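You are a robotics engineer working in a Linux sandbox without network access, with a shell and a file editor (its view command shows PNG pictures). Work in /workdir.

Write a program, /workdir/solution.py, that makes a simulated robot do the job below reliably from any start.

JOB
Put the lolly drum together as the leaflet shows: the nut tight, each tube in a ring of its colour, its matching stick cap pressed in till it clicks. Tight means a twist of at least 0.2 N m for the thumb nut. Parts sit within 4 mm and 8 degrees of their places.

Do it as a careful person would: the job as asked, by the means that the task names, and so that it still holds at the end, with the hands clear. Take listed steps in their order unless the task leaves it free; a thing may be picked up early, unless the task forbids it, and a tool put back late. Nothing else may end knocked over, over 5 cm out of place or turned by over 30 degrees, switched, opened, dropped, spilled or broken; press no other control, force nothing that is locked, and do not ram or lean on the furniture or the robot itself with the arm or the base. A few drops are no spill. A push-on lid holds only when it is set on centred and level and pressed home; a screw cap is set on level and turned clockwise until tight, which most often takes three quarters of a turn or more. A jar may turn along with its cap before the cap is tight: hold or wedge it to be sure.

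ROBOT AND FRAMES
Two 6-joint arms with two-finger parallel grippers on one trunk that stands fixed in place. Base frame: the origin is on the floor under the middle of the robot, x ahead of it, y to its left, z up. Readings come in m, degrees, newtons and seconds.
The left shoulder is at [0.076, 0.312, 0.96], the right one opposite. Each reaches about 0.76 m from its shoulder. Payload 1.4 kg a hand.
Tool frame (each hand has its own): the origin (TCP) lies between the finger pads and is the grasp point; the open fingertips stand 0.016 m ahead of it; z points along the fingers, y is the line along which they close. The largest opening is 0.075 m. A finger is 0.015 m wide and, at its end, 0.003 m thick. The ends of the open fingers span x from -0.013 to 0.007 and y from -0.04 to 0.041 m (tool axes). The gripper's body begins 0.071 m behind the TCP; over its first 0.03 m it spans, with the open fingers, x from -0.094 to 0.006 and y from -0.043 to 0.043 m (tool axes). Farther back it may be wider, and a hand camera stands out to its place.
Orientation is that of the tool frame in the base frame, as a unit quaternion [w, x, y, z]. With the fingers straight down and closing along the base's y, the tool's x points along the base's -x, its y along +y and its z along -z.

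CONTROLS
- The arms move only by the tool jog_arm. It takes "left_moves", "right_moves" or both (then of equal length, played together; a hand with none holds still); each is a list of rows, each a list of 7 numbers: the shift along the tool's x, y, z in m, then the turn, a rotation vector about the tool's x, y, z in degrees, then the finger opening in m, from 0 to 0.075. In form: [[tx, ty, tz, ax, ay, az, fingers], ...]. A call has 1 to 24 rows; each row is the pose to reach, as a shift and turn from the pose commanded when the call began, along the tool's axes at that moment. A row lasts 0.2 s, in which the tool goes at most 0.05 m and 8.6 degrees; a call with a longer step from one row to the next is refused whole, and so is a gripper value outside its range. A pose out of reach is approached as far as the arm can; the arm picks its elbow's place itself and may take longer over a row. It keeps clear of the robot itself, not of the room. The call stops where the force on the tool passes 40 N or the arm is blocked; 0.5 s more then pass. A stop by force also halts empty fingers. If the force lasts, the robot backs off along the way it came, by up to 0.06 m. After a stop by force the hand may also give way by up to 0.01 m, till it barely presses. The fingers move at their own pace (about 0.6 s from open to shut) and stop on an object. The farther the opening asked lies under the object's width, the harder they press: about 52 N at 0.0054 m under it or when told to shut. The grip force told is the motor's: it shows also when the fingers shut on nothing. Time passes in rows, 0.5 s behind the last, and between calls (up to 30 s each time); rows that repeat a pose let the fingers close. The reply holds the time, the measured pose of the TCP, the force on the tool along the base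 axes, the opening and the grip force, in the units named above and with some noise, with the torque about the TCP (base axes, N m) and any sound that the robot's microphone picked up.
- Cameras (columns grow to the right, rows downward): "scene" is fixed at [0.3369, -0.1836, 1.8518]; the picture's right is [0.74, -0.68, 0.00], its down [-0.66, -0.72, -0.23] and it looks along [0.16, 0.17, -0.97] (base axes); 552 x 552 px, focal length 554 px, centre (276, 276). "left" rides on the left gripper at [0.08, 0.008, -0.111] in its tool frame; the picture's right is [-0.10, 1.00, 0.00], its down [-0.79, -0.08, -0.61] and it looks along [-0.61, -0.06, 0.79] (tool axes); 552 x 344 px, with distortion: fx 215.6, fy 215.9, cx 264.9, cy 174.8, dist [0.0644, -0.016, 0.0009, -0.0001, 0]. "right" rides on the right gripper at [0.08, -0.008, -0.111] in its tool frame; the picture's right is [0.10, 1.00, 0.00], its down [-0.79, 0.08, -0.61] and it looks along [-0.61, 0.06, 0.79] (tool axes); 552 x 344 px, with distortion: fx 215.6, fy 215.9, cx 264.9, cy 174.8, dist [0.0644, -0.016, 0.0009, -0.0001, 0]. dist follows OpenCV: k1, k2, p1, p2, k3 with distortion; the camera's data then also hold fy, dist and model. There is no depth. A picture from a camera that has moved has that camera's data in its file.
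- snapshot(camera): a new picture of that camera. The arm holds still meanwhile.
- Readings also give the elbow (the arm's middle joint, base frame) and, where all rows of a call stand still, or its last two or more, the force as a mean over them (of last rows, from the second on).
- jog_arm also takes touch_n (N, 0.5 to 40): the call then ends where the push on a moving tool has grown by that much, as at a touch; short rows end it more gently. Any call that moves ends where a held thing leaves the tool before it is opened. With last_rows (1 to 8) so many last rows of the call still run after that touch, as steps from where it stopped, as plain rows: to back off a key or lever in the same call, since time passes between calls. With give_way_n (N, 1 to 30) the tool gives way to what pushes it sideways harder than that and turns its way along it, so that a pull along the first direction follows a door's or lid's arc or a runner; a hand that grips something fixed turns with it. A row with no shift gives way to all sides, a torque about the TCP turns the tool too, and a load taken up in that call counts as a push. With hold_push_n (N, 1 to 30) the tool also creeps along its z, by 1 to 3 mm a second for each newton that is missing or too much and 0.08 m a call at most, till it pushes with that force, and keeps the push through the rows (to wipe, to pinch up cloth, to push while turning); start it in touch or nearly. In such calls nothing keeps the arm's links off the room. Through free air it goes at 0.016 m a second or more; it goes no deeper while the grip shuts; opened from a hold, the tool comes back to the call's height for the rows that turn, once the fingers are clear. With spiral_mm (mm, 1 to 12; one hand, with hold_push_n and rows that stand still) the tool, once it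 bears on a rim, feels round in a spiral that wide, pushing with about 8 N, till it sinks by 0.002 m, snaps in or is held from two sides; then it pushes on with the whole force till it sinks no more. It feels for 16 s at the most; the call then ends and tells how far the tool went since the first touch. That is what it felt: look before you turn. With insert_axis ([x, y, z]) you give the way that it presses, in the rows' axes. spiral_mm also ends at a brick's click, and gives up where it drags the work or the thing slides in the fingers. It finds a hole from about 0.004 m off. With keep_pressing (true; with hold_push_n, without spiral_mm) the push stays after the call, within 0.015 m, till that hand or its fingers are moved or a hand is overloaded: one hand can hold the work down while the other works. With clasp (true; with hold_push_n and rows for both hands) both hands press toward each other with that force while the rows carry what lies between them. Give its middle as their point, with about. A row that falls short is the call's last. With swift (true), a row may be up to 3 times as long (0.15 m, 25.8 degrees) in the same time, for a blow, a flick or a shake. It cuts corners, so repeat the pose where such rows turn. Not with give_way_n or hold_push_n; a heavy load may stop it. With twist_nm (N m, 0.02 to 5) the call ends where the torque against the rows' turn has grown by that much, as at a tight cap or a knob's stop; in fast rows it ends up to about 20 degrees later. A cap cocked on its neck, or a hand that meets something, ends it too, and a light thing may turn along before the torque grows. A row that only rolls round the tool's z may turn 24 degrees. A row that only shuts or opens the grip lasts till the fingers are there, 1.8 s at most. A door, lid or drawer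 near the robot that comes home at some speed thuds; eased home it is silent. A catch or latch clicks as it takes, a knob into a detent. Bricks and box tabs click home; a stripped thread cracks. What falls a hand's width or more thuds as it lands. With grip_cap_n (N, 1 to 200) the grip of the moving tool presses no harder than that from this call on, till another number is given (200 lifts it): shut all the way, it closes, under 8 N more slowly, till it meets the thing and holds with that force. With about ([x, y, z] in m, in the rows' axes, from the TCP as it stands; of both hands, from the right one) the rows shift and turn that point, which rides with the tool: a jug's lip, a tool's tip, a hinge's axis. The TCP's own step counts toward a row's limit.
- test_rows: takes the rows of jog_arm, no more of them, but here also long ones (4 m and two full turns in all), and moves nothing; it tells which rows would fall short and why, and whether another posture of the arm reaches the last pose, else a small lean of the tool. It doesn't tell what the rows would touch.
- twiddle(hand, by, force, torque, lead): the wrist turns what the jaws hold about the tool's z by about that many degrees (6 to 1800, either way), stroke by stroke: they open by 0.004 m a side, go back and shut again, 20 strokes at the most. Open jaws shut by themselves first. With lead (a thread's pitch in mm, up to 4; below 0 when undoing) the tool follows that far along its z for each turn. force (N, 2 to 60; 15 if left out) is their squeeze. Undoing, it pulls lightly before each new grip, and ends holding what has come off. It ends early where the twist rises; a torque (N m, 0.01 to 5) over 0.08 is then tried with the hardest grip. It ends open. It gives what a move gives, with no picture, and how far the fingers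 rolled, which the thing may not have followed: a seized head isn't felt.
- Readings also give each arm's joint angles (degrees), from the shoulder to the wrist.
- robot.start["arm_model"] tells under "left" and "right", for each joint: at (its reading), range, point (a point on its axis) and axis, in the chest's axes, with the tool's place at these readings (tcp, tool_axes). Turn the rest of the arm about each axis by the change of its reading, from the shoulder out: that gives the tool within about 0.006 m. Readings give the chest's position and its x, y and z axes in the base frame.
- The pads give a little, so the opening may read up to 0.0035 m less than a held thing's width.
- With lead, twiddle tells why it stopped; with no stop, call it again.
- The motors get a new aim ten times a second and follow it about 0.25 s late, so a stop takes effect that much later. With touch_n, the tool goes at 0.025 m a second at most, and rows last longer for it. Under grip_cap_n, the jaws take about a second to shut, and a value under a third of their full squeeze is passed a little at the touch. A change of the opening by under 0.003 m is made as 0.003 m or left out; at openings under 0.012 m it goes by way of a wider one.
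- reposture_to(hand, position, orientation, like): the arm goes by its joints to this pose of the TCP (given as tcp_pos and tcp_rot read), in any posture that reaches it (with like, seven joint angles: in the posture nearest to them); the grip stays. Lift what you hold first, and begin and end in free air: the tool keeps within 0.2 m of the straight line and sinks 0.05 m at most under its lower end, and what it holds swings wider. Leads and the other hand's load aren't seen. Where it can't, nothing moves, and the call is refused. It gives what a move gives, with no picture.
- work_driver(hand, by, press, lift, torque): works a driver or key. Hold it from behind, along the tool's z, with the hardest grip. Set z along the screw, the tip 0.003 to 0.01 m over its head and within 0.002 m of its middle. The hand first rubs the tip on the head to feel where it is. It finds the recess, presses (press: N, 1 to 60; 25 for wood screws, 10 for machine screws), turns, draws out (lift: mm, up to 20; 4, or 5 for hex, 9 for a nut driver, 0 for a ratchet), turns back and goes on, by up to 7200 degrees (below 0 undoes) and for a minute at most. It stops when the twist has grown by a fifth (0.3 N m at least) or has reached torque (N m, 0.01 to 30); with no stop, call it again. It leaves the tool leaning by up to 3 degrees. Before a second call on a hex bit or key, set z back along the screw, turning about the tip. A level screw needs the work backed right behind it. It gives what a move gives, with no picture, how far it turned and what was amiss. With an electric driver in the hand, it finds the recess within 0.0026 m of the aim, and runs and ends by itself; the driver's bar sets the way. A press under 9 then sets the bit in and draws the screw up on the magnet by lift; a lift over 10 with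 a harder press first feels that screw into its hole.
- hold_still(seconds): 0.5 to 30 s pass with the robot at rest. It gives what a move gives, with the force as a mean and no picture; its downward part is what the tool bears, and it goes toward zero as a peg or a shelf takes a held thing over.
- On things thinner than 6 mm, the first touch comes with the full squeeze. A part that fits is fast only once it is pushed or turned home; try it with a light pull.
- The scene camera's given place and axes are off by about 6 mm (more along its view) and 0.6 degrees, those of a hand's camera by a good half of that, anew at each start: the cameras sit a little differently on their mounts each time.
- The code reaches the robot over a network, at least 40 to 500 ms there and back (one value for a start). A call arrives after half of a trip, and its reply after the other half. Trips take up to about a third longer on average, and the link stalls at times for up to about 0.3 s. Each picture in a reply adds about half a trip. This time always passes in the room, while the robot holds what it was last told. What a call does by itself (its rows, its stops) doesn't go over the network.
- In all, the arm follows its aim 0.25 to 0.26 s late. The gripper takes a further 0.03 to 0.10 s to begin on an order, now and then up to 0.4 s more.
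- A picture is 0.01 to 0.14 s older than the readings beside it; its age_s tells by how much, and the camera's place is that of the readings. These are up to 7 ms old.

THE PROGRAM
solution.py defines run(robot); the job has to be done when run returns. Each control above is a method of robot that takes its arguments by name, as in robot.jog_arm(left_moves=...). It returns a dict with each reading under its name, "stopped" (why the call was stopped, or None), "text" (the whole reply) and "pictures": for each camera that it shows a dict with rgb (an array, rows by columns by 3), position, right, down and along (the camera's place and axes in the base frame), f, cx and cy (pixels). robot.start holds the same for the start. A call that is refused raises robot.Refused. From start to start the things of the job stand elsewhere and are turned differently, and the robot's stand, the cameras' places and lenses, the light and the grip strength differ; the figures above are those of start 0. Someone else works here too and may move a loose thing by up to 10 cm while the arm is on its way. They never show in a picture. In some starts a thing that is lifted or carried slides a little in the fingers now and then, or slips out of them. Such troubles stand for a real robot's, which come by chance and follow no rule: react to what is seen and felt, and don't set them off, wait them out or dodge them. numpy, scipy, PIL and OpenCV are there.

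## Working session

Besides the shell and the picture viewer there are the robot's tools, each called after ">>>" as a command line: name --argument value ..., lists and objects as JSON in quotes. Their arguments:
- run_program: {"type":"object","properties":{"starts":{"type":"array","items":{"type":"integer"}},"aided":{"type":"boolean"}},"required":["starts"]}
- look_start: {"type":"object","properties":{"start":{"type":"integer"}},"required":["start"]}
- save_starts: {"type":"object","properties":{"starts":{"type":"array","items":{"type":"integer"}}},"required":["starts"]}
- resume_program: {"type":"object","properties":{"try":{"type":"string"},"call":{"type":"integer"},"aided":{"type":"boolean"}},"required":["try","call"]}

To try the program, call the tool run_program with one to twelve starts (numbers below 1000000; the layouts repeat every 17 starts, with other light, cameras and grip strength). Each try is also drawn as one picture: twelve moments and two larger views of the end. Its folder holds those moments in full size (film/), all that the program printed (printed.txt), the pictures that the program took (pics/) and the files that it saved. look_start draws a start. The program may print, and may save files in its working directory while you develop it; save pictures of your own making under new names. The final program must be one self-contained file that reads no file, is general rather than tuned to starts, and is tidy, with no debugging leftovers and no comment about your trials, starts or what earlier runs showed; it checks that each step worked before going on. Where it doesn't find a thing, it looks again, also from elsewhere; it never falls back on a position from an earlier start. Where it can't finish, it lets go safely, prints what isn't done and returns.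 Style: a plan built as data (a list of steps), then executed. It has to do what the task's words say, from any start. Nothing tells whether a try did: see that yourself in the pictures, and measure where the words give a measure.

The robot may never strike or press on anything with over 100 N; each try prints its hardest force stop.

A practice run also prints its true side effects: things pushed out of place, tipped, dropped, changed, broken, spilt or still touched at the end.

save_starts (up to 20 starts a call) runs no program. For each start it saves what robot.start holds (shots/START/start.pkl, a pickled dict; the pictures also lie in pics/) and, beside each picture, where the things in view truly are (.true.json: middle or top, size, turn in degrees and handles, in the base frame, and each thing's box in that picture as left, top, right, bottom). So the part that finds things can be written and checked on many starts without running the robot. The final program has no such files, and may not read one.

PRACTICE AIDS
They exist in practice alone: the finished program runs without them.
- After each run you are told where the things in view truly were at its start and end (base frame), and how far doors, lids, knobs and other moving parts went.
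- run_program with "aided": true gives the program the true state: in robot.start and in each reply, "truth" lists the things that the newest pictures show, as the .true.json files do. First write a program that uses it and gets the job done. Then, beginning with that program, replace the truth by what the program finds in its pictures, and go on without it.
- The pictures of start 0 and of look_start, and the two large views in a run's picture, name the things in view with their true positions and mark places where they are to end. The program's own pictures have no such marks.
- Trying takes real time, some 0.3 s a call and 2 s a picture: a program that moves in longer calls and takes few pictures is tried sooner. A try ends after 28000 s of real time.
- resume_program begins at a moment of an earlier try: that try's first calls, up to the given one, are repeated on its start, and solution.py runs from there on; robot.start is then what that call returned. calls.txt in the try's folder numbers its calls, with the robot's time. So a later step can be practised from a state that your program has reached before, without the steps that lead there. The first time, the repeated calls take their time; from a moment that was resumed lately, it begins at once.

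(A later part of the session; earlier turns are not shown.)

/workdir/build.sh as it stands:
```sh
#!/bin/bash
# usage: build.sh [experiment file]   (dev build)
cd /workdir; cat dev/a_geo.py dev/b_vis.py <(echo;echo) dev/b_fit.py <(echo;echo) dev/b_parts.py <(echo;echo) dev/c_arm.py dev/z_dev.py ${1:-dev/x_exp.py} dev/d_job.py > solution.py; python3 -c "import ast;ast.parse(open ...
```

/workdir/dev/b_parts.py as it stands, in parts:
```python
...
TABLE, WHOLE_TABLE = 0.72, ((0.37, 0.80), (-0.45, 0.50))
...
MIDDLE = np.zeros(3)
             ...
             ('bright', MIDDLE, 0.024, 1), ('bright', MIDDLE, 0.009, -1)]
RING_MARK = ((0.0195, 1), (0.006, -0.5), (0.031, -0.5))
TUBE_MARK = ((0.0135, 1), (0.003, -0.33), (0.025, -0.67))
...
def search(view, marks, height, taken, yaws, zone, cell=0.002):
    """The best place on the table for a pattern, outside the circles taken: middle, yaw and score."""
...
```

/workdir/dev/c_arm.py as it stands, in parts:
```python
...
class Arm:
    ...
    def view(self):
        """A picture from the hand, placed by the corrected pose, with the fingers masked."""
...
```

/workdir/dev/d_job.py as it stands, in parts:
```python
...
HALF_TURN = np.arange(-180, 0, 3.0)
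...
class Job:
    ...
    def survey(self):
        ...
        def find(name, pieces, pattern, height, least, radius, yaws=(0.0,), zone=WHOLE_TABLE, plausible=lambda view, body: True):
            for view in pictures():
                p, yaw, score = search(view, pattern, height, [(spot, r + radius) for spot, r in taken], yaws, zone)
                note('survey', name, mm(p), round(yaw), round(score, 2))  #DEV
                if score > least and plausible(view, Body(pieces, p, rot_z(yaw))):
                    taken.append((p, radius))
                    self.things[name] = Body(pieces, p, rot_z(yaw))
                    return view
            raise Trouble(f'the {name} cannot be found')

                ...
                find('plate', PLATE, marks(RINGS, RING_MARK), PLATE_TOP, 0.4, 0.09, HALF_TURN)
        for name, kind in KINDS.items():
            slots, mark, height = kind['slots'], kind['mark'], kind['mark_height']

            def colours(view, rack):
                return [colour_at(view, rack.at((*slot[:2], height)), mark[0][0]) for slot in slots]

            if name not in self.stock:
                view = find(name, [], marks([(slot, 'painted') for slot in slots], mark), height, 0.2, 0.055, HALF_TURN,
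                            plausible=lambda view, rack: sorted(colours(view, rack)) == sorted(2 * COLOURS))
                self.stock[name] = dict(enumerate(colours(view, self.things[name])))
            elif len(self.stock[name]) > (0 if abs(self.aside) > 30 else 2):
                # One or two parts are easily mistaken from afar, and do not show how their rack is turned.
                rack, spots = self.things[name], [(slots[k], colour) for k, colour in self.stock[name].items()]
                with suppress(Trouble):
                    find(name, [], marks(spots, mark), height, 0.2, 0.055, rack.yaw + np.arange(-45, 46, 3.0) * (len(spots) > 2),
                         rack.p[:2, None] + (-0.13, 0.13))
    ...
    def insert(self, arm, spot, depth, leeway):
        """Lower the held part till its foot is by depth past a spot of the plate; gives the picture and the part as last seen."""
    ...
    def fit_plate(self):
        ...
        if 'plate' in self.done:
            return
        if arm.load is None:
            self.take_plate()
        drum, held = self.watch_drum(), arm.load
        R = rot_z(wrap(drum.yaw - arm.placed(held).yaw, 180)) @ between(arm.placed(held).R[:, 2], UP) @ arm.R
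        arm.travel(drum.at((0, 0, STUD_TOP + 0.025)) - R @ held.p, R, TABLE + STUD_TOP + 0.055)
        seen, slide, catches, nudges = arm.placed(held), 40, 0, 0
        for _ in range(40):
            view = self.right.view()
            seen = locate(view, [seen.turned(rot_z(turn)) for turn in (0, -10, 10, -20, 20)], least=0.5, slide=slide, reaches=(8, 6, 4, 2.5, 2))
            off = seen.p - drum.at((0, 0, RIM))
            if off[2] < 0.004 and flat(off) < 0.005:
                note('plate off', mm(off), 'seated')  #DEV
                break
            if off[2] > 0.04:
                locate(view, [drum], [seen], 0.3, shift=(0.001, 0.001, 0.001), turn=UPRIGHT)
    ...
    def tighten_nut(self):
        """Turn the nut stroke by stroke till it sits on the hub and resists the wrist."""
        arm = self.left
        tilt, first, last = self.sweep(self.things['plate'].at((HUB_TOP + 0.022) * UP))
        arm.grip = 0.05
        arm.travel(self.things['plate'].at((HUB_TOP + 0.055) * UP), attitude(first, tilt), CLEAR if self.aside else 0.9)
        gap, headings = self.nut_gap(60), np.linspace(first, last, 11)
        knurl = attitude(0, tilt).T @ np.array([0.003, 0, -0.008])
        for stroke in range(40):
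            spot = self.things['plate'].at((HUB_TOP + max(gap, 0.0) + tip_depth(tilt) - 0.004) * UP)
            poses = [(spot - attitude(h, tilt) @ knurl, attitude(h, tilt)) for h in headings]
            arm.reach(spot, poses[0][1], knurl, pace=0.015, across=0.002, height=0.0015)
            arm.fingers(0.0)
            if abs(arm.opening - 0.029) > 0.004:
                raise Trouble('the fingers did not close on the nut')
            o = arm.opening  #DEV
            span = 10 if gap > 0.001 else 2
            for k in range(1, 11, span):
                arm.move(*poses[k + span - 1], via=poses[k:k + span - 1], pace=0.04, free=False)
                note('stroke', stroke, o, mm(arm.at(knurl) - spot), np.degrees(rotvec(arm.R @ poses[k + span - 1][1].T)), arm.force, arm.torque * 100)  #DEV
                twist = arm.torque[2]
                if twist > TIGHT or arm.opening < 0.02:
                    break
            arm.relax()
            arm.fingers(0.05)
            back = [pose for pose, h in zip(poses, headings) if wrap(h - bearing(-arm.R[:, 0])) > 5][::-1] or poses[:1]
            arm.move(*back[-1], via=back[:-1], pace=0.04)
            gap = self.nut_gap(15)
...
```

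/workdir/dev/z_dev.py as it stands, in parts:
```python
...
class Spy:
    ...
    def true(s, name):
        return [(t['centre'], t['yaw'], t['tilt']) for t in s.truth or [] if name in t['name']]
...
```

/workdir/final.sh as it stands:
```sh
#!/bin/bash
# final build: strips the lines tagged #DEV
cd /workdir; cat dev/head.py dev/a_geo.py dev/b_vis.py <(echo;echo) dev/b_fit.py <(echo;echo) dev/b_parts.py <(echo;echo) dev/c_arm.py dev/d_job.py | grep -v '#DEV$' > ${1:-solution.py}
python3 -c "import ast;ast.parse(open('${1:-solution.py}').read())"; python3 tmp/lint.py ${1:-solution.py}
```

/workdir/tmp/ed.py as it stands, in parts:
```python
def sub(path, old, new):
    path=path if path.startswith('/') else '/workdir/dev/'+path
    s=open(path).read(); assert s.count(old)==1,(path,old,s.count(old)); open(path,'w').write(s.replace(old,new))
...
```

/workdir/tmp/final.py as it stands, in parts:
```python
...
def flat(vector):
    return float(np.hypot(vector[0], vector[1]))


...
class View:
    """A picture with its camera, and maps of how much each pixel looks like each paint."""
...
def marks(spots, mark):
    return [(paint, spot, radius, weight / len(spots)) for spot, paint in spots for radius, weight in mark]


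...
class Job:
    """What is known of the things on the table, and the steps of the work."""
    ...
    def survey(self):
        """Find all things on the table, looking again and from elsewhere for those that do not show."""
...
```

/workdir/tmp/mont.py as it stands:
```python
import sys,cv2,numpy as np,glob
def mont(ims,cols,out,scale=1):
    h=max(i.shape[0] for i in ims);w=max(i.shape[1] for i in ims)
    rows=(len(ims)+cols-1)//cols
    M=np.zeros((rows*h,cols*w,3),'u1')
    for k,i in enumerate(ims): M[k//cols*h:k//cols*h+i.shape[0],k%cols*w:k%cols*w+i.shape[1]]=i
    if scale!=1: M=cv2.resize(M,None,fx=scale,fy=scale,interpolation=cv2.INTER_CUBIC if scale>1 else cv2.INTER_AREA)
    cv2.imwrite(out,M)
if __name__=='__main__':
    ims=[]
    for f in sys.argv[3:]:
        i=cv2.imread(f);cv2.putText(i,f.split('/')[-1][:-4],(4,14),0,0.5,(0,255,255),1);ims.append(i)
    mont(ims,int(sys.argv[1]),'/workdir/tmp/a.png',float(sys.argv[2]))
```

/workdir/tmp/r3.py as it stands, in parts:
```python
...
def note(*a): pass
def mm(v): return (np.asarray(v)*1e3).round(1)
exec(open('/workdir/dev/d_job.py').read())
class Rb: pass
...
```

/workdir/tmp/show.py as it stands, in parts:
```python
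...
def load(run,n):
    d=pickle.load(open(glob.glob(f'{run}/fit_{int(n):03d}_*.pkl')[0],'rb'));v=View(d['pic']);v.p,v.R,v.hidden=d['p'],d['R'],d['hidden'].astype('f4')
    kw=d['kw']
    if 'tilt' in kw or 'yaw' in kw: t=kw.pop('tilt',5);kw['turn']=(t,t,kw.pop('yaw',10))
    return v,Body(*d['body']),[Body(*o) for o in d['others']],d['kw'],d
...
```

View /workdir/tmp/a.png

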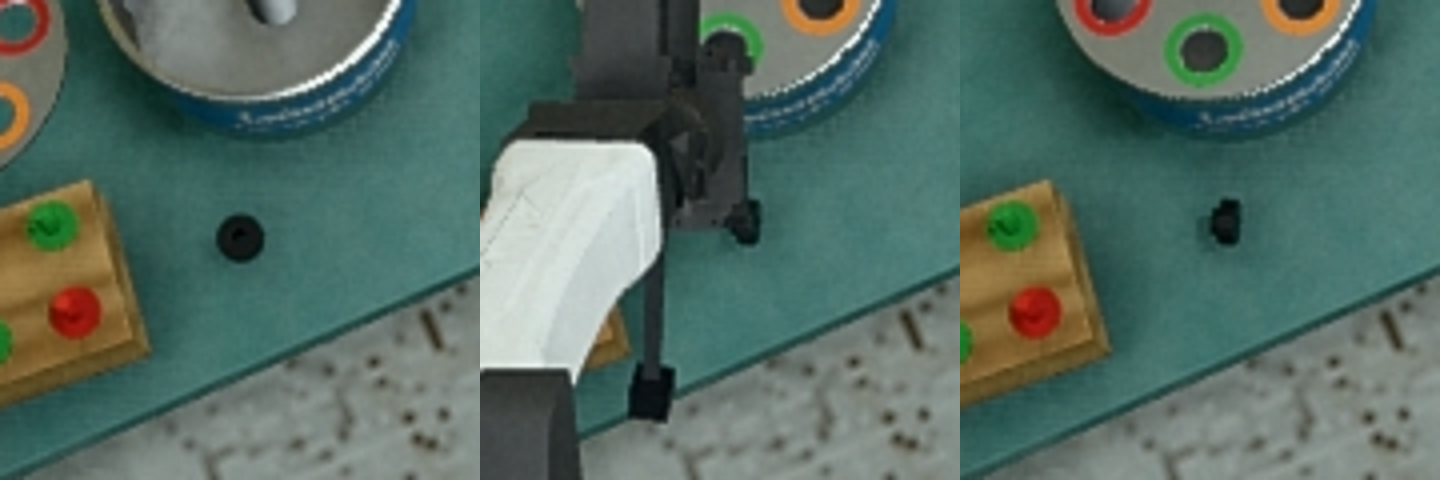

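```bash
cd /workdir && cat tmp/ed.py; python3 - <<'E'
import sys;sys.path.insert(0,'tmp')
from ed import *
sub('dev/d_job.py',"""                p, yaw, score = search(view, pattern, height, [(spot, r + radius) for spot, r in taken], yaws, zone)
""","""                barred = [(spot, r + radius) for spot, r, _ in taken]
                for spot, r, top in taken:
                    # Nothing shows behind a thing that is found already.
                    farther = (view.p[2] - TABLE - height) / (view.p[2] - TABLE - top)
                    barred.append((view.p + farther * (spot - view.p), farther * r))
                p, yaw, score = search(view, pattern, height, barred, yaws, zone)
""")
sub('dev/d_job.py',"taken.append((p, radius))","taken.append((p.copy(), radius, height))")
sub('dev/d_job.py',"for stroke in range(40):","for _ in range(40):")
sub('dev/d_job.py',"note('stroke', stroke, o,","note('stroke', _, o,")
E
grep -h "survey nut" runs/02[0-8]_*/log.txt | awk '{print $NF}' | sort -n | head -20 | tr '\n' ' '; grep -n "pressed" tmp/sum.py
```

```text
def sub(path, old, new):
    path=path if path.startswith('/') else '/workdir/dev/'+path
    s=open(path).read(); assert s.count(old)==1,(path,old,s.count(old)); open(path,'w').write(s.replace(old,new))
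def between(path, a, b, new):
    """replace from the start of a up to (not including) b"""
    path=path if path.startswith('/') else '/workdir/dev/'+path
    s=open(path).read(); assert s.count(a)==1,(a,s.count(a)); i=s.index(a); j=s.index(b,i); open(path,'w').write(s[:i]+new+s[j:])
0.66 0.66 0.67 0.68 0.78 0.79 0.79 0.81 0.94 0.97 0.97 0.98 0.98 1.0 1.0 1.02 1.02 1.05 1.05 1.08 17:        m=re.search(r'pressed (\d+) (\d+)',l)Traceback (most recent call last):
  File "<stdin>", line 3, in <module>
  File "/workdir/tmp/ed.py", line 3, in sub
    s=open(path).read(); assert s.count(old)==1,(path,old,s.count(old)); open(path,'w').write(s.replace(old,new))
      ~~~~^^^^^^
FileNotFoundError: [Errno 2] No such file or directory: '/workdir/dev/dev/d_job.py'
```

```bash
cd /workdir && python3 - <<'E'
import sys;sys.path.insert(0,'tmp')
from ed import *
sub('d_job.py',"""                p, yaw, score = search(view, pattern, height, [(spot, r + radius) for spot, r in taken], yaws, zone)
""","""                barred = [(spot, r + radius) for spot, r, _ in taken]
                for spot, r, top in taken:
                    # Nothing shows behind a thing that is found already.
                    farther = (view.p[2] - TABLE - height) / (view.p[2] - TABLE - top)
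                    barred.append((view.p + farther * (spot - view.p), farther * r))
                p, yaw, score = search(view, pattern, height, barred, yaws, zone)
""")
sub('d_job.py',"taken.append((p, radius))","taken.append((p.copy(), radius, height))")
sub('d_job.py',"for stroke in range(40):","for _ in range(40):")
sub('d_job.py',"note('stroke', stroke, o,","note('stroke', _, o,")
E
cat tmp/sum.py; ./final.sh tmp/final.py; wc tmp/final.py
```

```text
import sys,glob,re,numpy as np
def vec(s): return np.array([float(x) for x in s.split()])
for d in sorted(glob.glob(f'/workdir/runs/{sys.argv[1]}_start*'),key=lambda d:int(d.split('start')[1])):
    try: L=open(d+'/log.txt').read().split('\n')
    except: continue
    step='';ev=[];snap=[];f=None;sits=[];tsits=[];hand=[];tw=[];n=0;weak=[];land=0;gap=None
    how=''
    for l in L:
        m=re.search(r'\] how (\w)',l)
        if m: how=m[1]
        if 'from side' in l: ev.append(l[1:l.find(' ')]+':'+re.sub(' +',' ',l.split('] ',1)[1]))
        c=l[1:l.find(' ')]
        m=re.search(r'===== (\d+) (\S+)',l)
        if m: step=m[1]
        if 'TROUBLE' in l: ev.append(f'{c}/s{step}:'+l.split('TROUBLE ')[1][:26]+'@'+l.split('@ ')[-1][-44:])
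        if 'STOP' in l: ev.append(f'{c}/s{step}:STOP '+re.sub(r'stopped in row|; the comm.*|\(|\)| hand|the ','',l.split('STOP ')[1])[:34])
        m=re.search(r'pressed (\d+) (\d+)',l)
        if m: f=m[1]+'/'+m[2];n+=1
        if 'FAR' in l or 'halted' in l and 'left tool' in (ev or [''])[-1]: ev.append(re.sub(' +',' ',l.split('] ',1)[1])[:34])
        if 'cap sits' in l: snap.append(f);sits.append(vec(re.search(r'sits \[([^\]]*)',l)[1])[2])
        if 'tube sits' in l: tsits.append(vec(re.search(r'sits \[([^\]]*)',l)[1])[2])
        if 'EXTRA' in l and 'snap' not in l: ev.append(f'{c}/s{step}:'+l.split('EXTRA ')[1][:40])
        m=re.search(r'in hand \[([^\]]*)\] (\S+)',l)
        if m and np.linalg.norm(vec(m[1]))>4.5 and (not hand or hand[-1][0]!=step): hand.append((step,c,m[1].split(),m[2]))
        m=re.search(r'stroke (\d+).*\[([^\]]*)\]$',l)
        if m: tw.append((int(m[1]),vec(m[2])[2]))
        m=re.search(r'nut gap \[([^\]]*)',l)
        if m: gap=vec(m[1])[2]
        land+='landed' in l
    print('##',d.split('start')[1],'snaps',sum('snap' in l for l in L),'F',','.join(snap),'cap',*sits,'| tube',*tsits,'| landings',land,'| strokes',tw[-1][0]+1 if tw else 0,'tw',*[int(t[1]) for t in tw[-4:]],'gap',gap)
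    if ev: print('    ',' ; '.join(ev))
    if hand: print('     slid',*[f"s{h[0]}@{h[1]}({','.join(h[2])};{h[3]})" for h in hand])
unused in choose {'heading'}
unused in survey {'body'}
unused in take_nut {'h'}
 1459  9365 74888 tmp/final.py
```

```bash
cd /workdir && sed -i "s/snap.append(f)/snap.append(str(f))/" tmp/sum.py && cat > tmp/sv.py <<'E'
import sys,pickle,json,os,importlib.util,numpy as np
spec=importlib.util.spec_from_file_location('S','/workdir/tmp/final.py');S=importlib.util.module_from_spec(spec);spec.loader.exec_module(S)
worst={}
for s in sorted(map(int,os.listdir('/workdir/shots'))):
    st=pickle.load(open(f'/workdir/shots/{s}/start.pkl','rb'));T=json.load(open(f'/workdir/shots/{s}/pics/000_scene.true.json'))['things']
    class R: start=st
    job=S.Job(R)
    job.outlooks=lambda: iter([S.View(st['pictures']['scene'])])
    try: job.survey()
    except S.Trouble as t: print(s,t);continue
    out=[]
    for k,n in (('drum','lolly drum'),('plate','plate'),('nut','nut'),('tubes','tube holder'),('caps','stick holder')):
        c=[t for t in T if n in t['name']]
        if not c: continue
        e=min(S.flat(np.array(t['centre'])-job.things[k].p) for t in c)
        if e>0.03: print(s,k,round(e,3))
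        worst[k]=max(worst.get(k,0),e) if e<0.03 else worst.get(k,0)
print(worst)
E
python3 tmp/sv.py
```

```text
3 the caps cannot be found
11 nut 0.077
113 nut 0.072
135 caps 0.451
139 the caps cannot be found
{'drum': 0.02483948469674862, 'plate': 0.02624880949681373, 'nut': 0.023600847442412188, 'caps': 0.0233452350598579, 'tubes': 0.018357559750685506}
```

```bash
cd /workdir && python3 tmp/mont.py 3 0.8 shots/{3,11,113,135,139}/pics/000_scene.png
```

```text
(no output)
```

View /workdir/tmp/a.png

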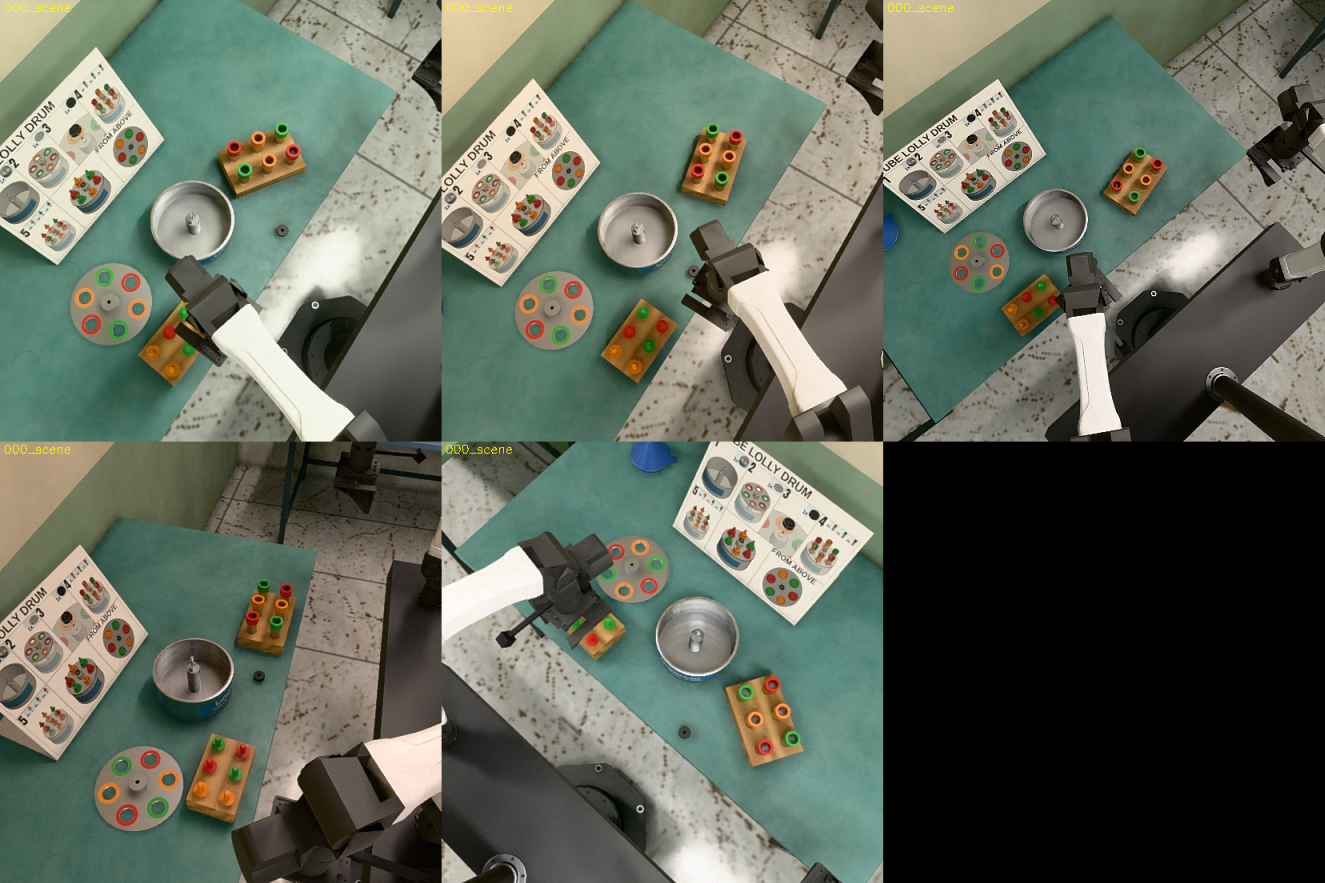

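```bash
cd /workdir && cat > tmp/sv2.py <<'E'
import sys,pickle,json,os,importlib.util,numpy as np
spec=importlib.util.spec_from_file_location('S','/workdir/tmp/final.py');S=importlib.util.module_from_spec(spec);spec.loader.exec_module(S)
s=135
st=pickle.load(open(f'/workdir/shots/{s}/start.pkl','rb'));T=json.load(open(f'/workdir/shots/{s}/pics/000_scene.true.json'))['things']
class R: start=st
job=S.Job(R)
se=S.search
def search(*a,**k):
    r=se(*a,**k);print(r);return r
S.search=search
job.outlooks=lambda: iter([S.View(st['pictures']['scene'])])
job.survey()
for t in T: print(t['name'],t['centre'],t['yaw'])
print(job.stock)
E
python3 tmp/sv2.py
```

```text
(array([0.596, 0.04 , 0.72 ]), 0.0, np.float32(1.0068924))
(array([0.632, 0.32 , 0.72 ]), np.float64(-90.0), np.float32(0.9368874))
(array([ 0.468, -0.222,  0.72 ]), np.float64(-90.0), np.float32(0.30031428))
(array([ 0.798, -0.032,  0.72 ]), np.float64(-144.0), np.float32(0.46287417))
(array([ 0.448, -0.034,  0.72 ]), 0.0, np.float32(1.0158124))
lolly drum [0.597, 0.048, 0.787] -96.0
drum plate [0.634, 0.328, 0.734] -90.0
red lolly tube [0.498, -0.154, 0.774] -91.0
green lolly tube [0.434, -0.153, 0.774] -91.0
orange lolly tube [0.497, -0.218, 0.774] -91.0
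red lolly tube [0.432, -0.281, 0.774] -91.0
green lolly tube [0.496, -0.282, 0.774] -91.0
orange lolly tube [0.433, -0.217, 0.774] -91.0
thumb nut [0.446, -0.031, 0.728] -110.0
red stick cap [0.43, 0.215, 0.771] -93.0
green stick cap [0.486, 0.212, 0.771] -93.0
orange stick cap [0.435, 0.323, 0.771] -93.0
red stick cap [0.489, 0.266, 0.771] -93.0
green stick cap [0.433, 0.269, 0.771] -93.0
orange stick cap [0.491, 0.32, 0.771] -93.0
stick holder [0.461, 0.268, 0.747] -93.0
{'tubes': {0: 'red', 1: 'orange', 2: 'green', 3: 'green', 4: 'orange', 5: 'red'}, 'caps': {0: 'orange', 1: 'red', 2: 'green', 3: 'red', 4: 'orange', 5: 'green'}}
```

```bash
cd /workdir && cat > tmp/sv3.py <<'E'
import sys,pickle,json,os,importlib.util,numpy as np
from multiprocessing import Pool
spec=importlib.util.spec_from_file_location('S','/workdir/tmp/final.py');S=importlib.util.module_from_spec(spec);spec.loader.exec_module(S)
from types import SimpleNamespace as N
M=S.MIDDLE
def pats():
    t=S.marks([(s,'painted') for s in S.TUBE_SLOTS],S.TUBE_MARK); c=S.marks([(s,'painted') for s in S.CAP_SLOTS],S.CAP_MARK)
    P={'drum':(S.DRUM_MARKS,S.RIM,(0,),'lolly drum',.09),'plate':(S.marks(S.RINGS,S.RING_MARK),S.PLATE_TOP,S.HALF_TURN,'plate',.09),
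       'tubes':(t,.1,S.HALF_TURN,'tube',.055),'caps':(c,.067,S.HALF_TURN,'stick cap',.055),'nut':(S.NUT_MARKS,S.NUT_HEIGHT,(0,),'nut',.012)}
    P['caps2']=(c+[('steel',M,.05,-.5),('steel',M,.02,-.5)],.067,S.HALF_TURN,'stick cap',.055)
    P['tubes2']=(t+[('steel',M,.05,-.5),('steel',M,.02,-.5)],.1,S.HALF_TURN,'tube',.055)
    return P
def one(s):
    st=pickle.load(open(f'/workdir/shots/{s}/start.pkl','rb'));T=json.load(open(f'/workdir/shots/{s}/pics/000_scene.true.json'))['things']
    v=S.View(st['pictures']['scene']);P=pats();true={}
    for k,(m,h,y,n,r) in P.items():
        c=[t['centre'] for t in T if n in t['name'] and 'holder' not in t['name']]
        if len(c)==(6 if k[:4] in('tube','caps') else 1): true[k]=np.mean(c,0)
    out={}
    order=['drum','plate','tubes','caps','nut']
    for k,(m,h,y,n,r) in P.items():
        if k not in true: continue
        barred=[]
        for j in order[:order.index(k.rstrip('2'))]:
            if j in true:
                f=(v.p[2]-S.TABLE-h)/(v.p[2]-S.TABLE-P[j][1]); barred+=[(true[j],P[j][4]+r),(v.p+f*(true[j]-v.p),f*P[j][4])]
        a=S.search(v,m,h,barred,y,true[k][:2,None]+(-.03,.03))
        b=S.search(v,m,h,barred+[(true[k],.09 if k!='nut' else .04)],y,S.WHOLE_TABLE)
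        out[k]=(a[2],b[2],b[0][:2].round(2).tolist())
    return s,out
R=Pool(4).map(one,sorted(map(int,os.listdir('/workdir/shots'))))
for k in pats():
    L=[(round(float(o[k][0]-o[k][1]),2),s,round(float(o[k][0]),2),round(float(o[k][1]),2),o[k][2]) for s,o in R if k in o]
    print(k,len(L),'true pct',np.percentile([l[2] for l in L],[0,10,50]).round(2),'false max',max(l[3] for l in L));print('   ',*sorted(L)[:6])
E
python3 tmp/sv3.py
```

```text
drum 57 true pct [0.98 1.09 1.16] false max 0.68
    (0.45, 126, 1.02, 0.57, [0.79, -0.2]) (0.48, 139, 1.16, 0.68, [0.37, 0.48]) (0.5, 7, 1.17, 0.67, [0.8, -0.01]) (0.51, 109, 1.11, 0.6, [0.8, -0.04]) (0.62, 3, 1.17, 0.55, [0.37, 0.19]) (0.63, 117, 1.16, 0.53, [0.37, 0.18])
plate 57 true pct [0.78 0.84 0.89] false max 0.26
    (0.57, 126, 0.8, 0.23, [0.61, 0.39]) (0.58, 118, 0.8, 0.21, [0.52, 0.35]) (0.6, 0, 0.84, 0.25, [0.55, 0.34]) (0.6, 107, 0.78, 0.17, [0.54, 0.29]) (0.6, 110, 0.83, 0.23, [0.54, 0.33]) (0.61, 1, 0.85, 0.23, [0.54, 0.35])
tubes 57 true pct [0.3  0.43 0.58] false max 0.27
    (0.05, 135, 0.3, 0.25, [0.49, 0.36]) (0.15, 130, 0.34, 0.19, [0.6, 0.46]) (0.18, 105, 0.4, 0.22, [0.5, 0.31]) (0.21, 117, 0.42, 0.21, [0.59, -0.32]) (0.22, 10, 0.42, 0.2, [0.61, -0.31]) (0.22, 11, 0.42, 0.2, [0.57, -0.35])
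caps 57 true pct [0.31 0.35 0.42] false max 0.46
    (-0.11, 135, 0.35, 0.46, [0.8, -0.03]) (0.0, 126, 0.41, 0.4, [0.77, -0.16]) (0.09, 123, 0.36, 0.26, [0.8, -0.14]) (0.09, 127, 0.32, 0.24, [0.79, -0.13]) (0.1, 106, 0.36, 0.26, [0.78, -0.13]) (0.11, 12, 0.41, 0.3, [0.8, -0.07])
nut 57 true pct [0.51 1.04 1.25] false max 0.91
    (-0.35, 11, 0.57, 0.91, [0.41, 0.12]) (-0.17, 113, 0.51, 0.68, [0.49, 0.09]) (0.28, 3, 0.94, 0.66, [0.57, 0.18]) (0.37, 132, 1.23, 0.86, [0.4, -0.12]) (0.41, 137, 0.87, 0.46, [0.41, -0.07]) (0.42, 130, 1.03, 0.61, [0.44, 0.42])
caps2 57 true pct [0.15 0.34 0.41] false max 0.21
    (0.07, 139, 0.15, 0.09, [0.45, 0.19]) (0.2, 123, 0.35, 0.16, [0.51, 0.17]) (0.21, 127, 0.32, 0.1, [0.51, 0.36]) (0.21, 130, 0.36, 0.16, [0.52, -0.12]) (0.21, 137, 0.43, 0.21, [0.5, 0.16]) (0.22, 10, 0.34, 0.13, [0.54, 0.2])
tubes2 57 true pct [0.27 0.41 0.55] false max 0.2
    (0.13, 117, 0.27, 0.13, [0.5, 0.32]) (0.13, 135, 0.28, 0.15, [0.45, 0.29]) (0.16, 130, 0.31, 0.15, [0.52, -0.1]) (0.18, 105, 0.35, 0.17, [0.45, 0.27]) (0.25, 10, 0.42, 0.16, [0.47, 0.27]) (0.25, 108, 0.4, 0.16, [0.49, -0.12])
```

```bash
cd /workdir && sed -i "s/-\.5),('steel',M,\.02,-\.5)/-.4),('steel',M,.02,-.4)/" tmp/sv3.py && python3 tmp/sv3.py | tail -4; ls runs/026_start5{4,5}/pics | grep -E "left|right" | grep png | head -12; grep survey runs/026_start5[45]/log.txt | head -20
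```

```text
caps2 57 true pct [0.19 0.34 0.41] false max 0.22
    (0.08, 139, 0.19, 0.11, [0.45, 0.19]) (0.19, 123, 0.35, 0.16, [0.51, 0.17]) (0.2, 127, 0.32, 0.11, [0.51, 0.36]) (0.21, 10, 0.34, 0.13, [0.54, 0.2]) (0.21, 129, 0.3, 0.1, [0.52, 0.34]) (0.21, 130, 0.37, 0.16, [0.52, -0.12])
tubes2 57 true pct [0.29 0.42 0.55] false max 0.2
    (0.13, 135, 0.29, 0.16, [0.45, 0.29]) (0.15, 117, 0.3, 0.14, [0.53, 0.32]) (0.17, 130, 0.32, 0.15, [0.52, -0.1]) (0.19, 105, 0.36, 0.17, [0.45, 0.27]) (0.25, 10, 0.42, 0.16, [0.47, 0.27]) (0.25, 108, 0.41, 0.16, [0.49, -0.12])
000_left.png
000_right.png
005_left.png
009_right.png
012_left.png
014_left.png
019_right.png
022_right.png
027_right.png
030_right.png
032_right.png
041_right.png
runs/026_start54/log.txt:[0 0s] ===== 0 survey 0.0
runs/026_start54/log.txt:[5 13s] survey drum [612.  46. 720.] 0 0.82
runs/026_start54/log.txt:[5 13s] survey plate [662. 312. 720.] -93 0.53
runs/026_start54/log.txt:[5 13s] survey tubes [ 586. -204.  720.] -120 0.37
runs/026_start54/log.txt:[5 13s] survey caps [468. 280. 720.] -90 0.56
runs/026_start54/log.txt:[5 13s] survey nut [434. -80. 720.] 0 1.3
runs/026_start55/log.txt:[0 0s] ===== 0 survey 0.0
runs/026_start55/log.txt:[5 13s] survey drum [582.  22. 720.] 0 0.76
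runs/026_start55/log.txt:[5 13s] survey plate [652. 266. 720.] -96 0.56
runs/026_start55/log.txt:[5 13s] survey tubes [ 462. -224.  720.] -99 0.26
runs/026_start55/log.txt:[8 22s] survey tubes [ 492. -210.  720.] -96 0.47
runs/026_start55/log.txt:[8 22s] survey caps [472. 262. 720.] -90 0.46
runs/026_start55/log.txt:[8 22s] survey nut [410.  32. 720.] 0 1.23
runs/026_start55/log.txt:[20 56s] survey drum [582.  22. 720.] 0 0.74
runs/026_start55/log.txt:[20 56s] survey plate [684. 204. 720.] -93 0.5
runs/026_start55/log.txt:[20 56s] survey tubes [ 462. -224.  720.] -99 0.31
runs/026_start55/log.txt:[20 56s] survey caps [470. 262. 720.] -90 0.74
runs/026_start55/log.txt:[20 56s] survey nut [408.  34. 720.] 0 1.21
```

```bash
cd /workdir && cat > tmp/sv4.py <<'E'
import sys,pickle,json,os,importlib.util,numpy as np,glob
from PIL import Image
spec=importlib.util.spec_from_file_location('S','/workdir/tmp/final.py');S=importlib.util.module_from_spec(spec);spec.loader.exec_module(S)
M=S.MIDDLE
t=S.marks([(s,'painted') for s in S.TUBE_SLOTS],S.TUBE_MARK); c=S.marks([(s,'painted') for s in S.CAP_SLOTS],S.CAP_MARK)
for run in ('026_start54','026_start55'):
  for f in sorted(glob.glob(f'runs/{run}/pics/*.png'))[3:5]:
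    d=json.load(open(f[:-3]+'json'));d['rgb']=np.array(Image.open(f).convert('RGB'));v=S.View(d)
    for n,m,h,z in (('tubes',t,.1,((.4,.62),(-.3,-.1))),('caps',c,.067,((.4,.55),(.2,.35)))):
        print(f,n,[ (r[0][:2].round(3).tolist(),round(float(r[2]),2)) for r in (S.search(v,m+e,h,[],S.HALF_TURN,z) for e in ([],[('steel',M,.05,-.4),('steel',M,.02,-.4)]))])
E
python3 tmp/sv4.py
```

```text
runs/026_start54/pics/005_left.png tubes [([0.586, -0.21], 0.35), ([0.572, -0.194], 0.24)]
runs/026_start54/pics/005_left.png caps [([0.462, 0.284], 0.55), ([0.462, 0.284], 0.54)]
runs/026_start54/pics/009_right.png tubes [([0.564, -0.106], 0.01), ([0.582, -0.162], 0.01)]
runs/026_start54/pics/009_right.png caps [([0.448, 0.262], 0.43), ([0.448, 0.262], 0.39)]
runs/026_start55/pics/005_left.png tubes [([0.456, -0.218], 0.26), ([0.43, -0.186], 0.21)]
runs/026_start55/pics/005_left.png caps [([0.466, 0.262], 0.45), ([0.466, 0.262], 0.43)]
runs/026_start55/pics/009_right.png tubes [([0.492, -0.204], 0.47), ([0.49, -0.204], 0.45)]
runs/026_start55/pics/009_right.png caps [([0.508, 0.256], 0.37), ([0.508, 0.256], 0.35)]
```

```bash
cd /workdir && python3 - <<'E'
import sys;sys.path.insert(0,'tmp')
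from ed import *
sub('b_parts.py',"""RING_MARK = (""","""RACK_MARKS = [('steel', MIDDLE, 0.05, -0.35), ('steel', MIDDLE, 0.02, -0.35)]
RING_MARK = (""")
sub('d_job.py',"""view = find(name, [], marks([(slot, 'painted') for slot in slots], mark), height, 0.2, 0.055, HALF_TURN,""",
"""view = find(name, [], marks([(slot, 'painted') for slot in slots], mark) + RACK_MARKS, height, 0.2, 0.055, HALF_TURN,""")
E
./final.sh tmp/final.py >/dev/null; python3 tmp/sv.py
./build.sh
```

```text
3 the caps cannot be found
11 nut 0.077
113 nut 0.072
139 the caps cannot be found
{'drum': 0.02483948469674862, 'plate': 0.02624880949681373, 'nut': 0.023600847442412188, 'caps': 0.0233452350598579, 'tubes': 0.018357559750685506}
unused in save_state {'keep'}
unused in trick {'job', 'arm', 'name'}
unused in choose {'heading'}
unused in survey {'body'}
unused in take_nut {'h'}
never used load_state
```

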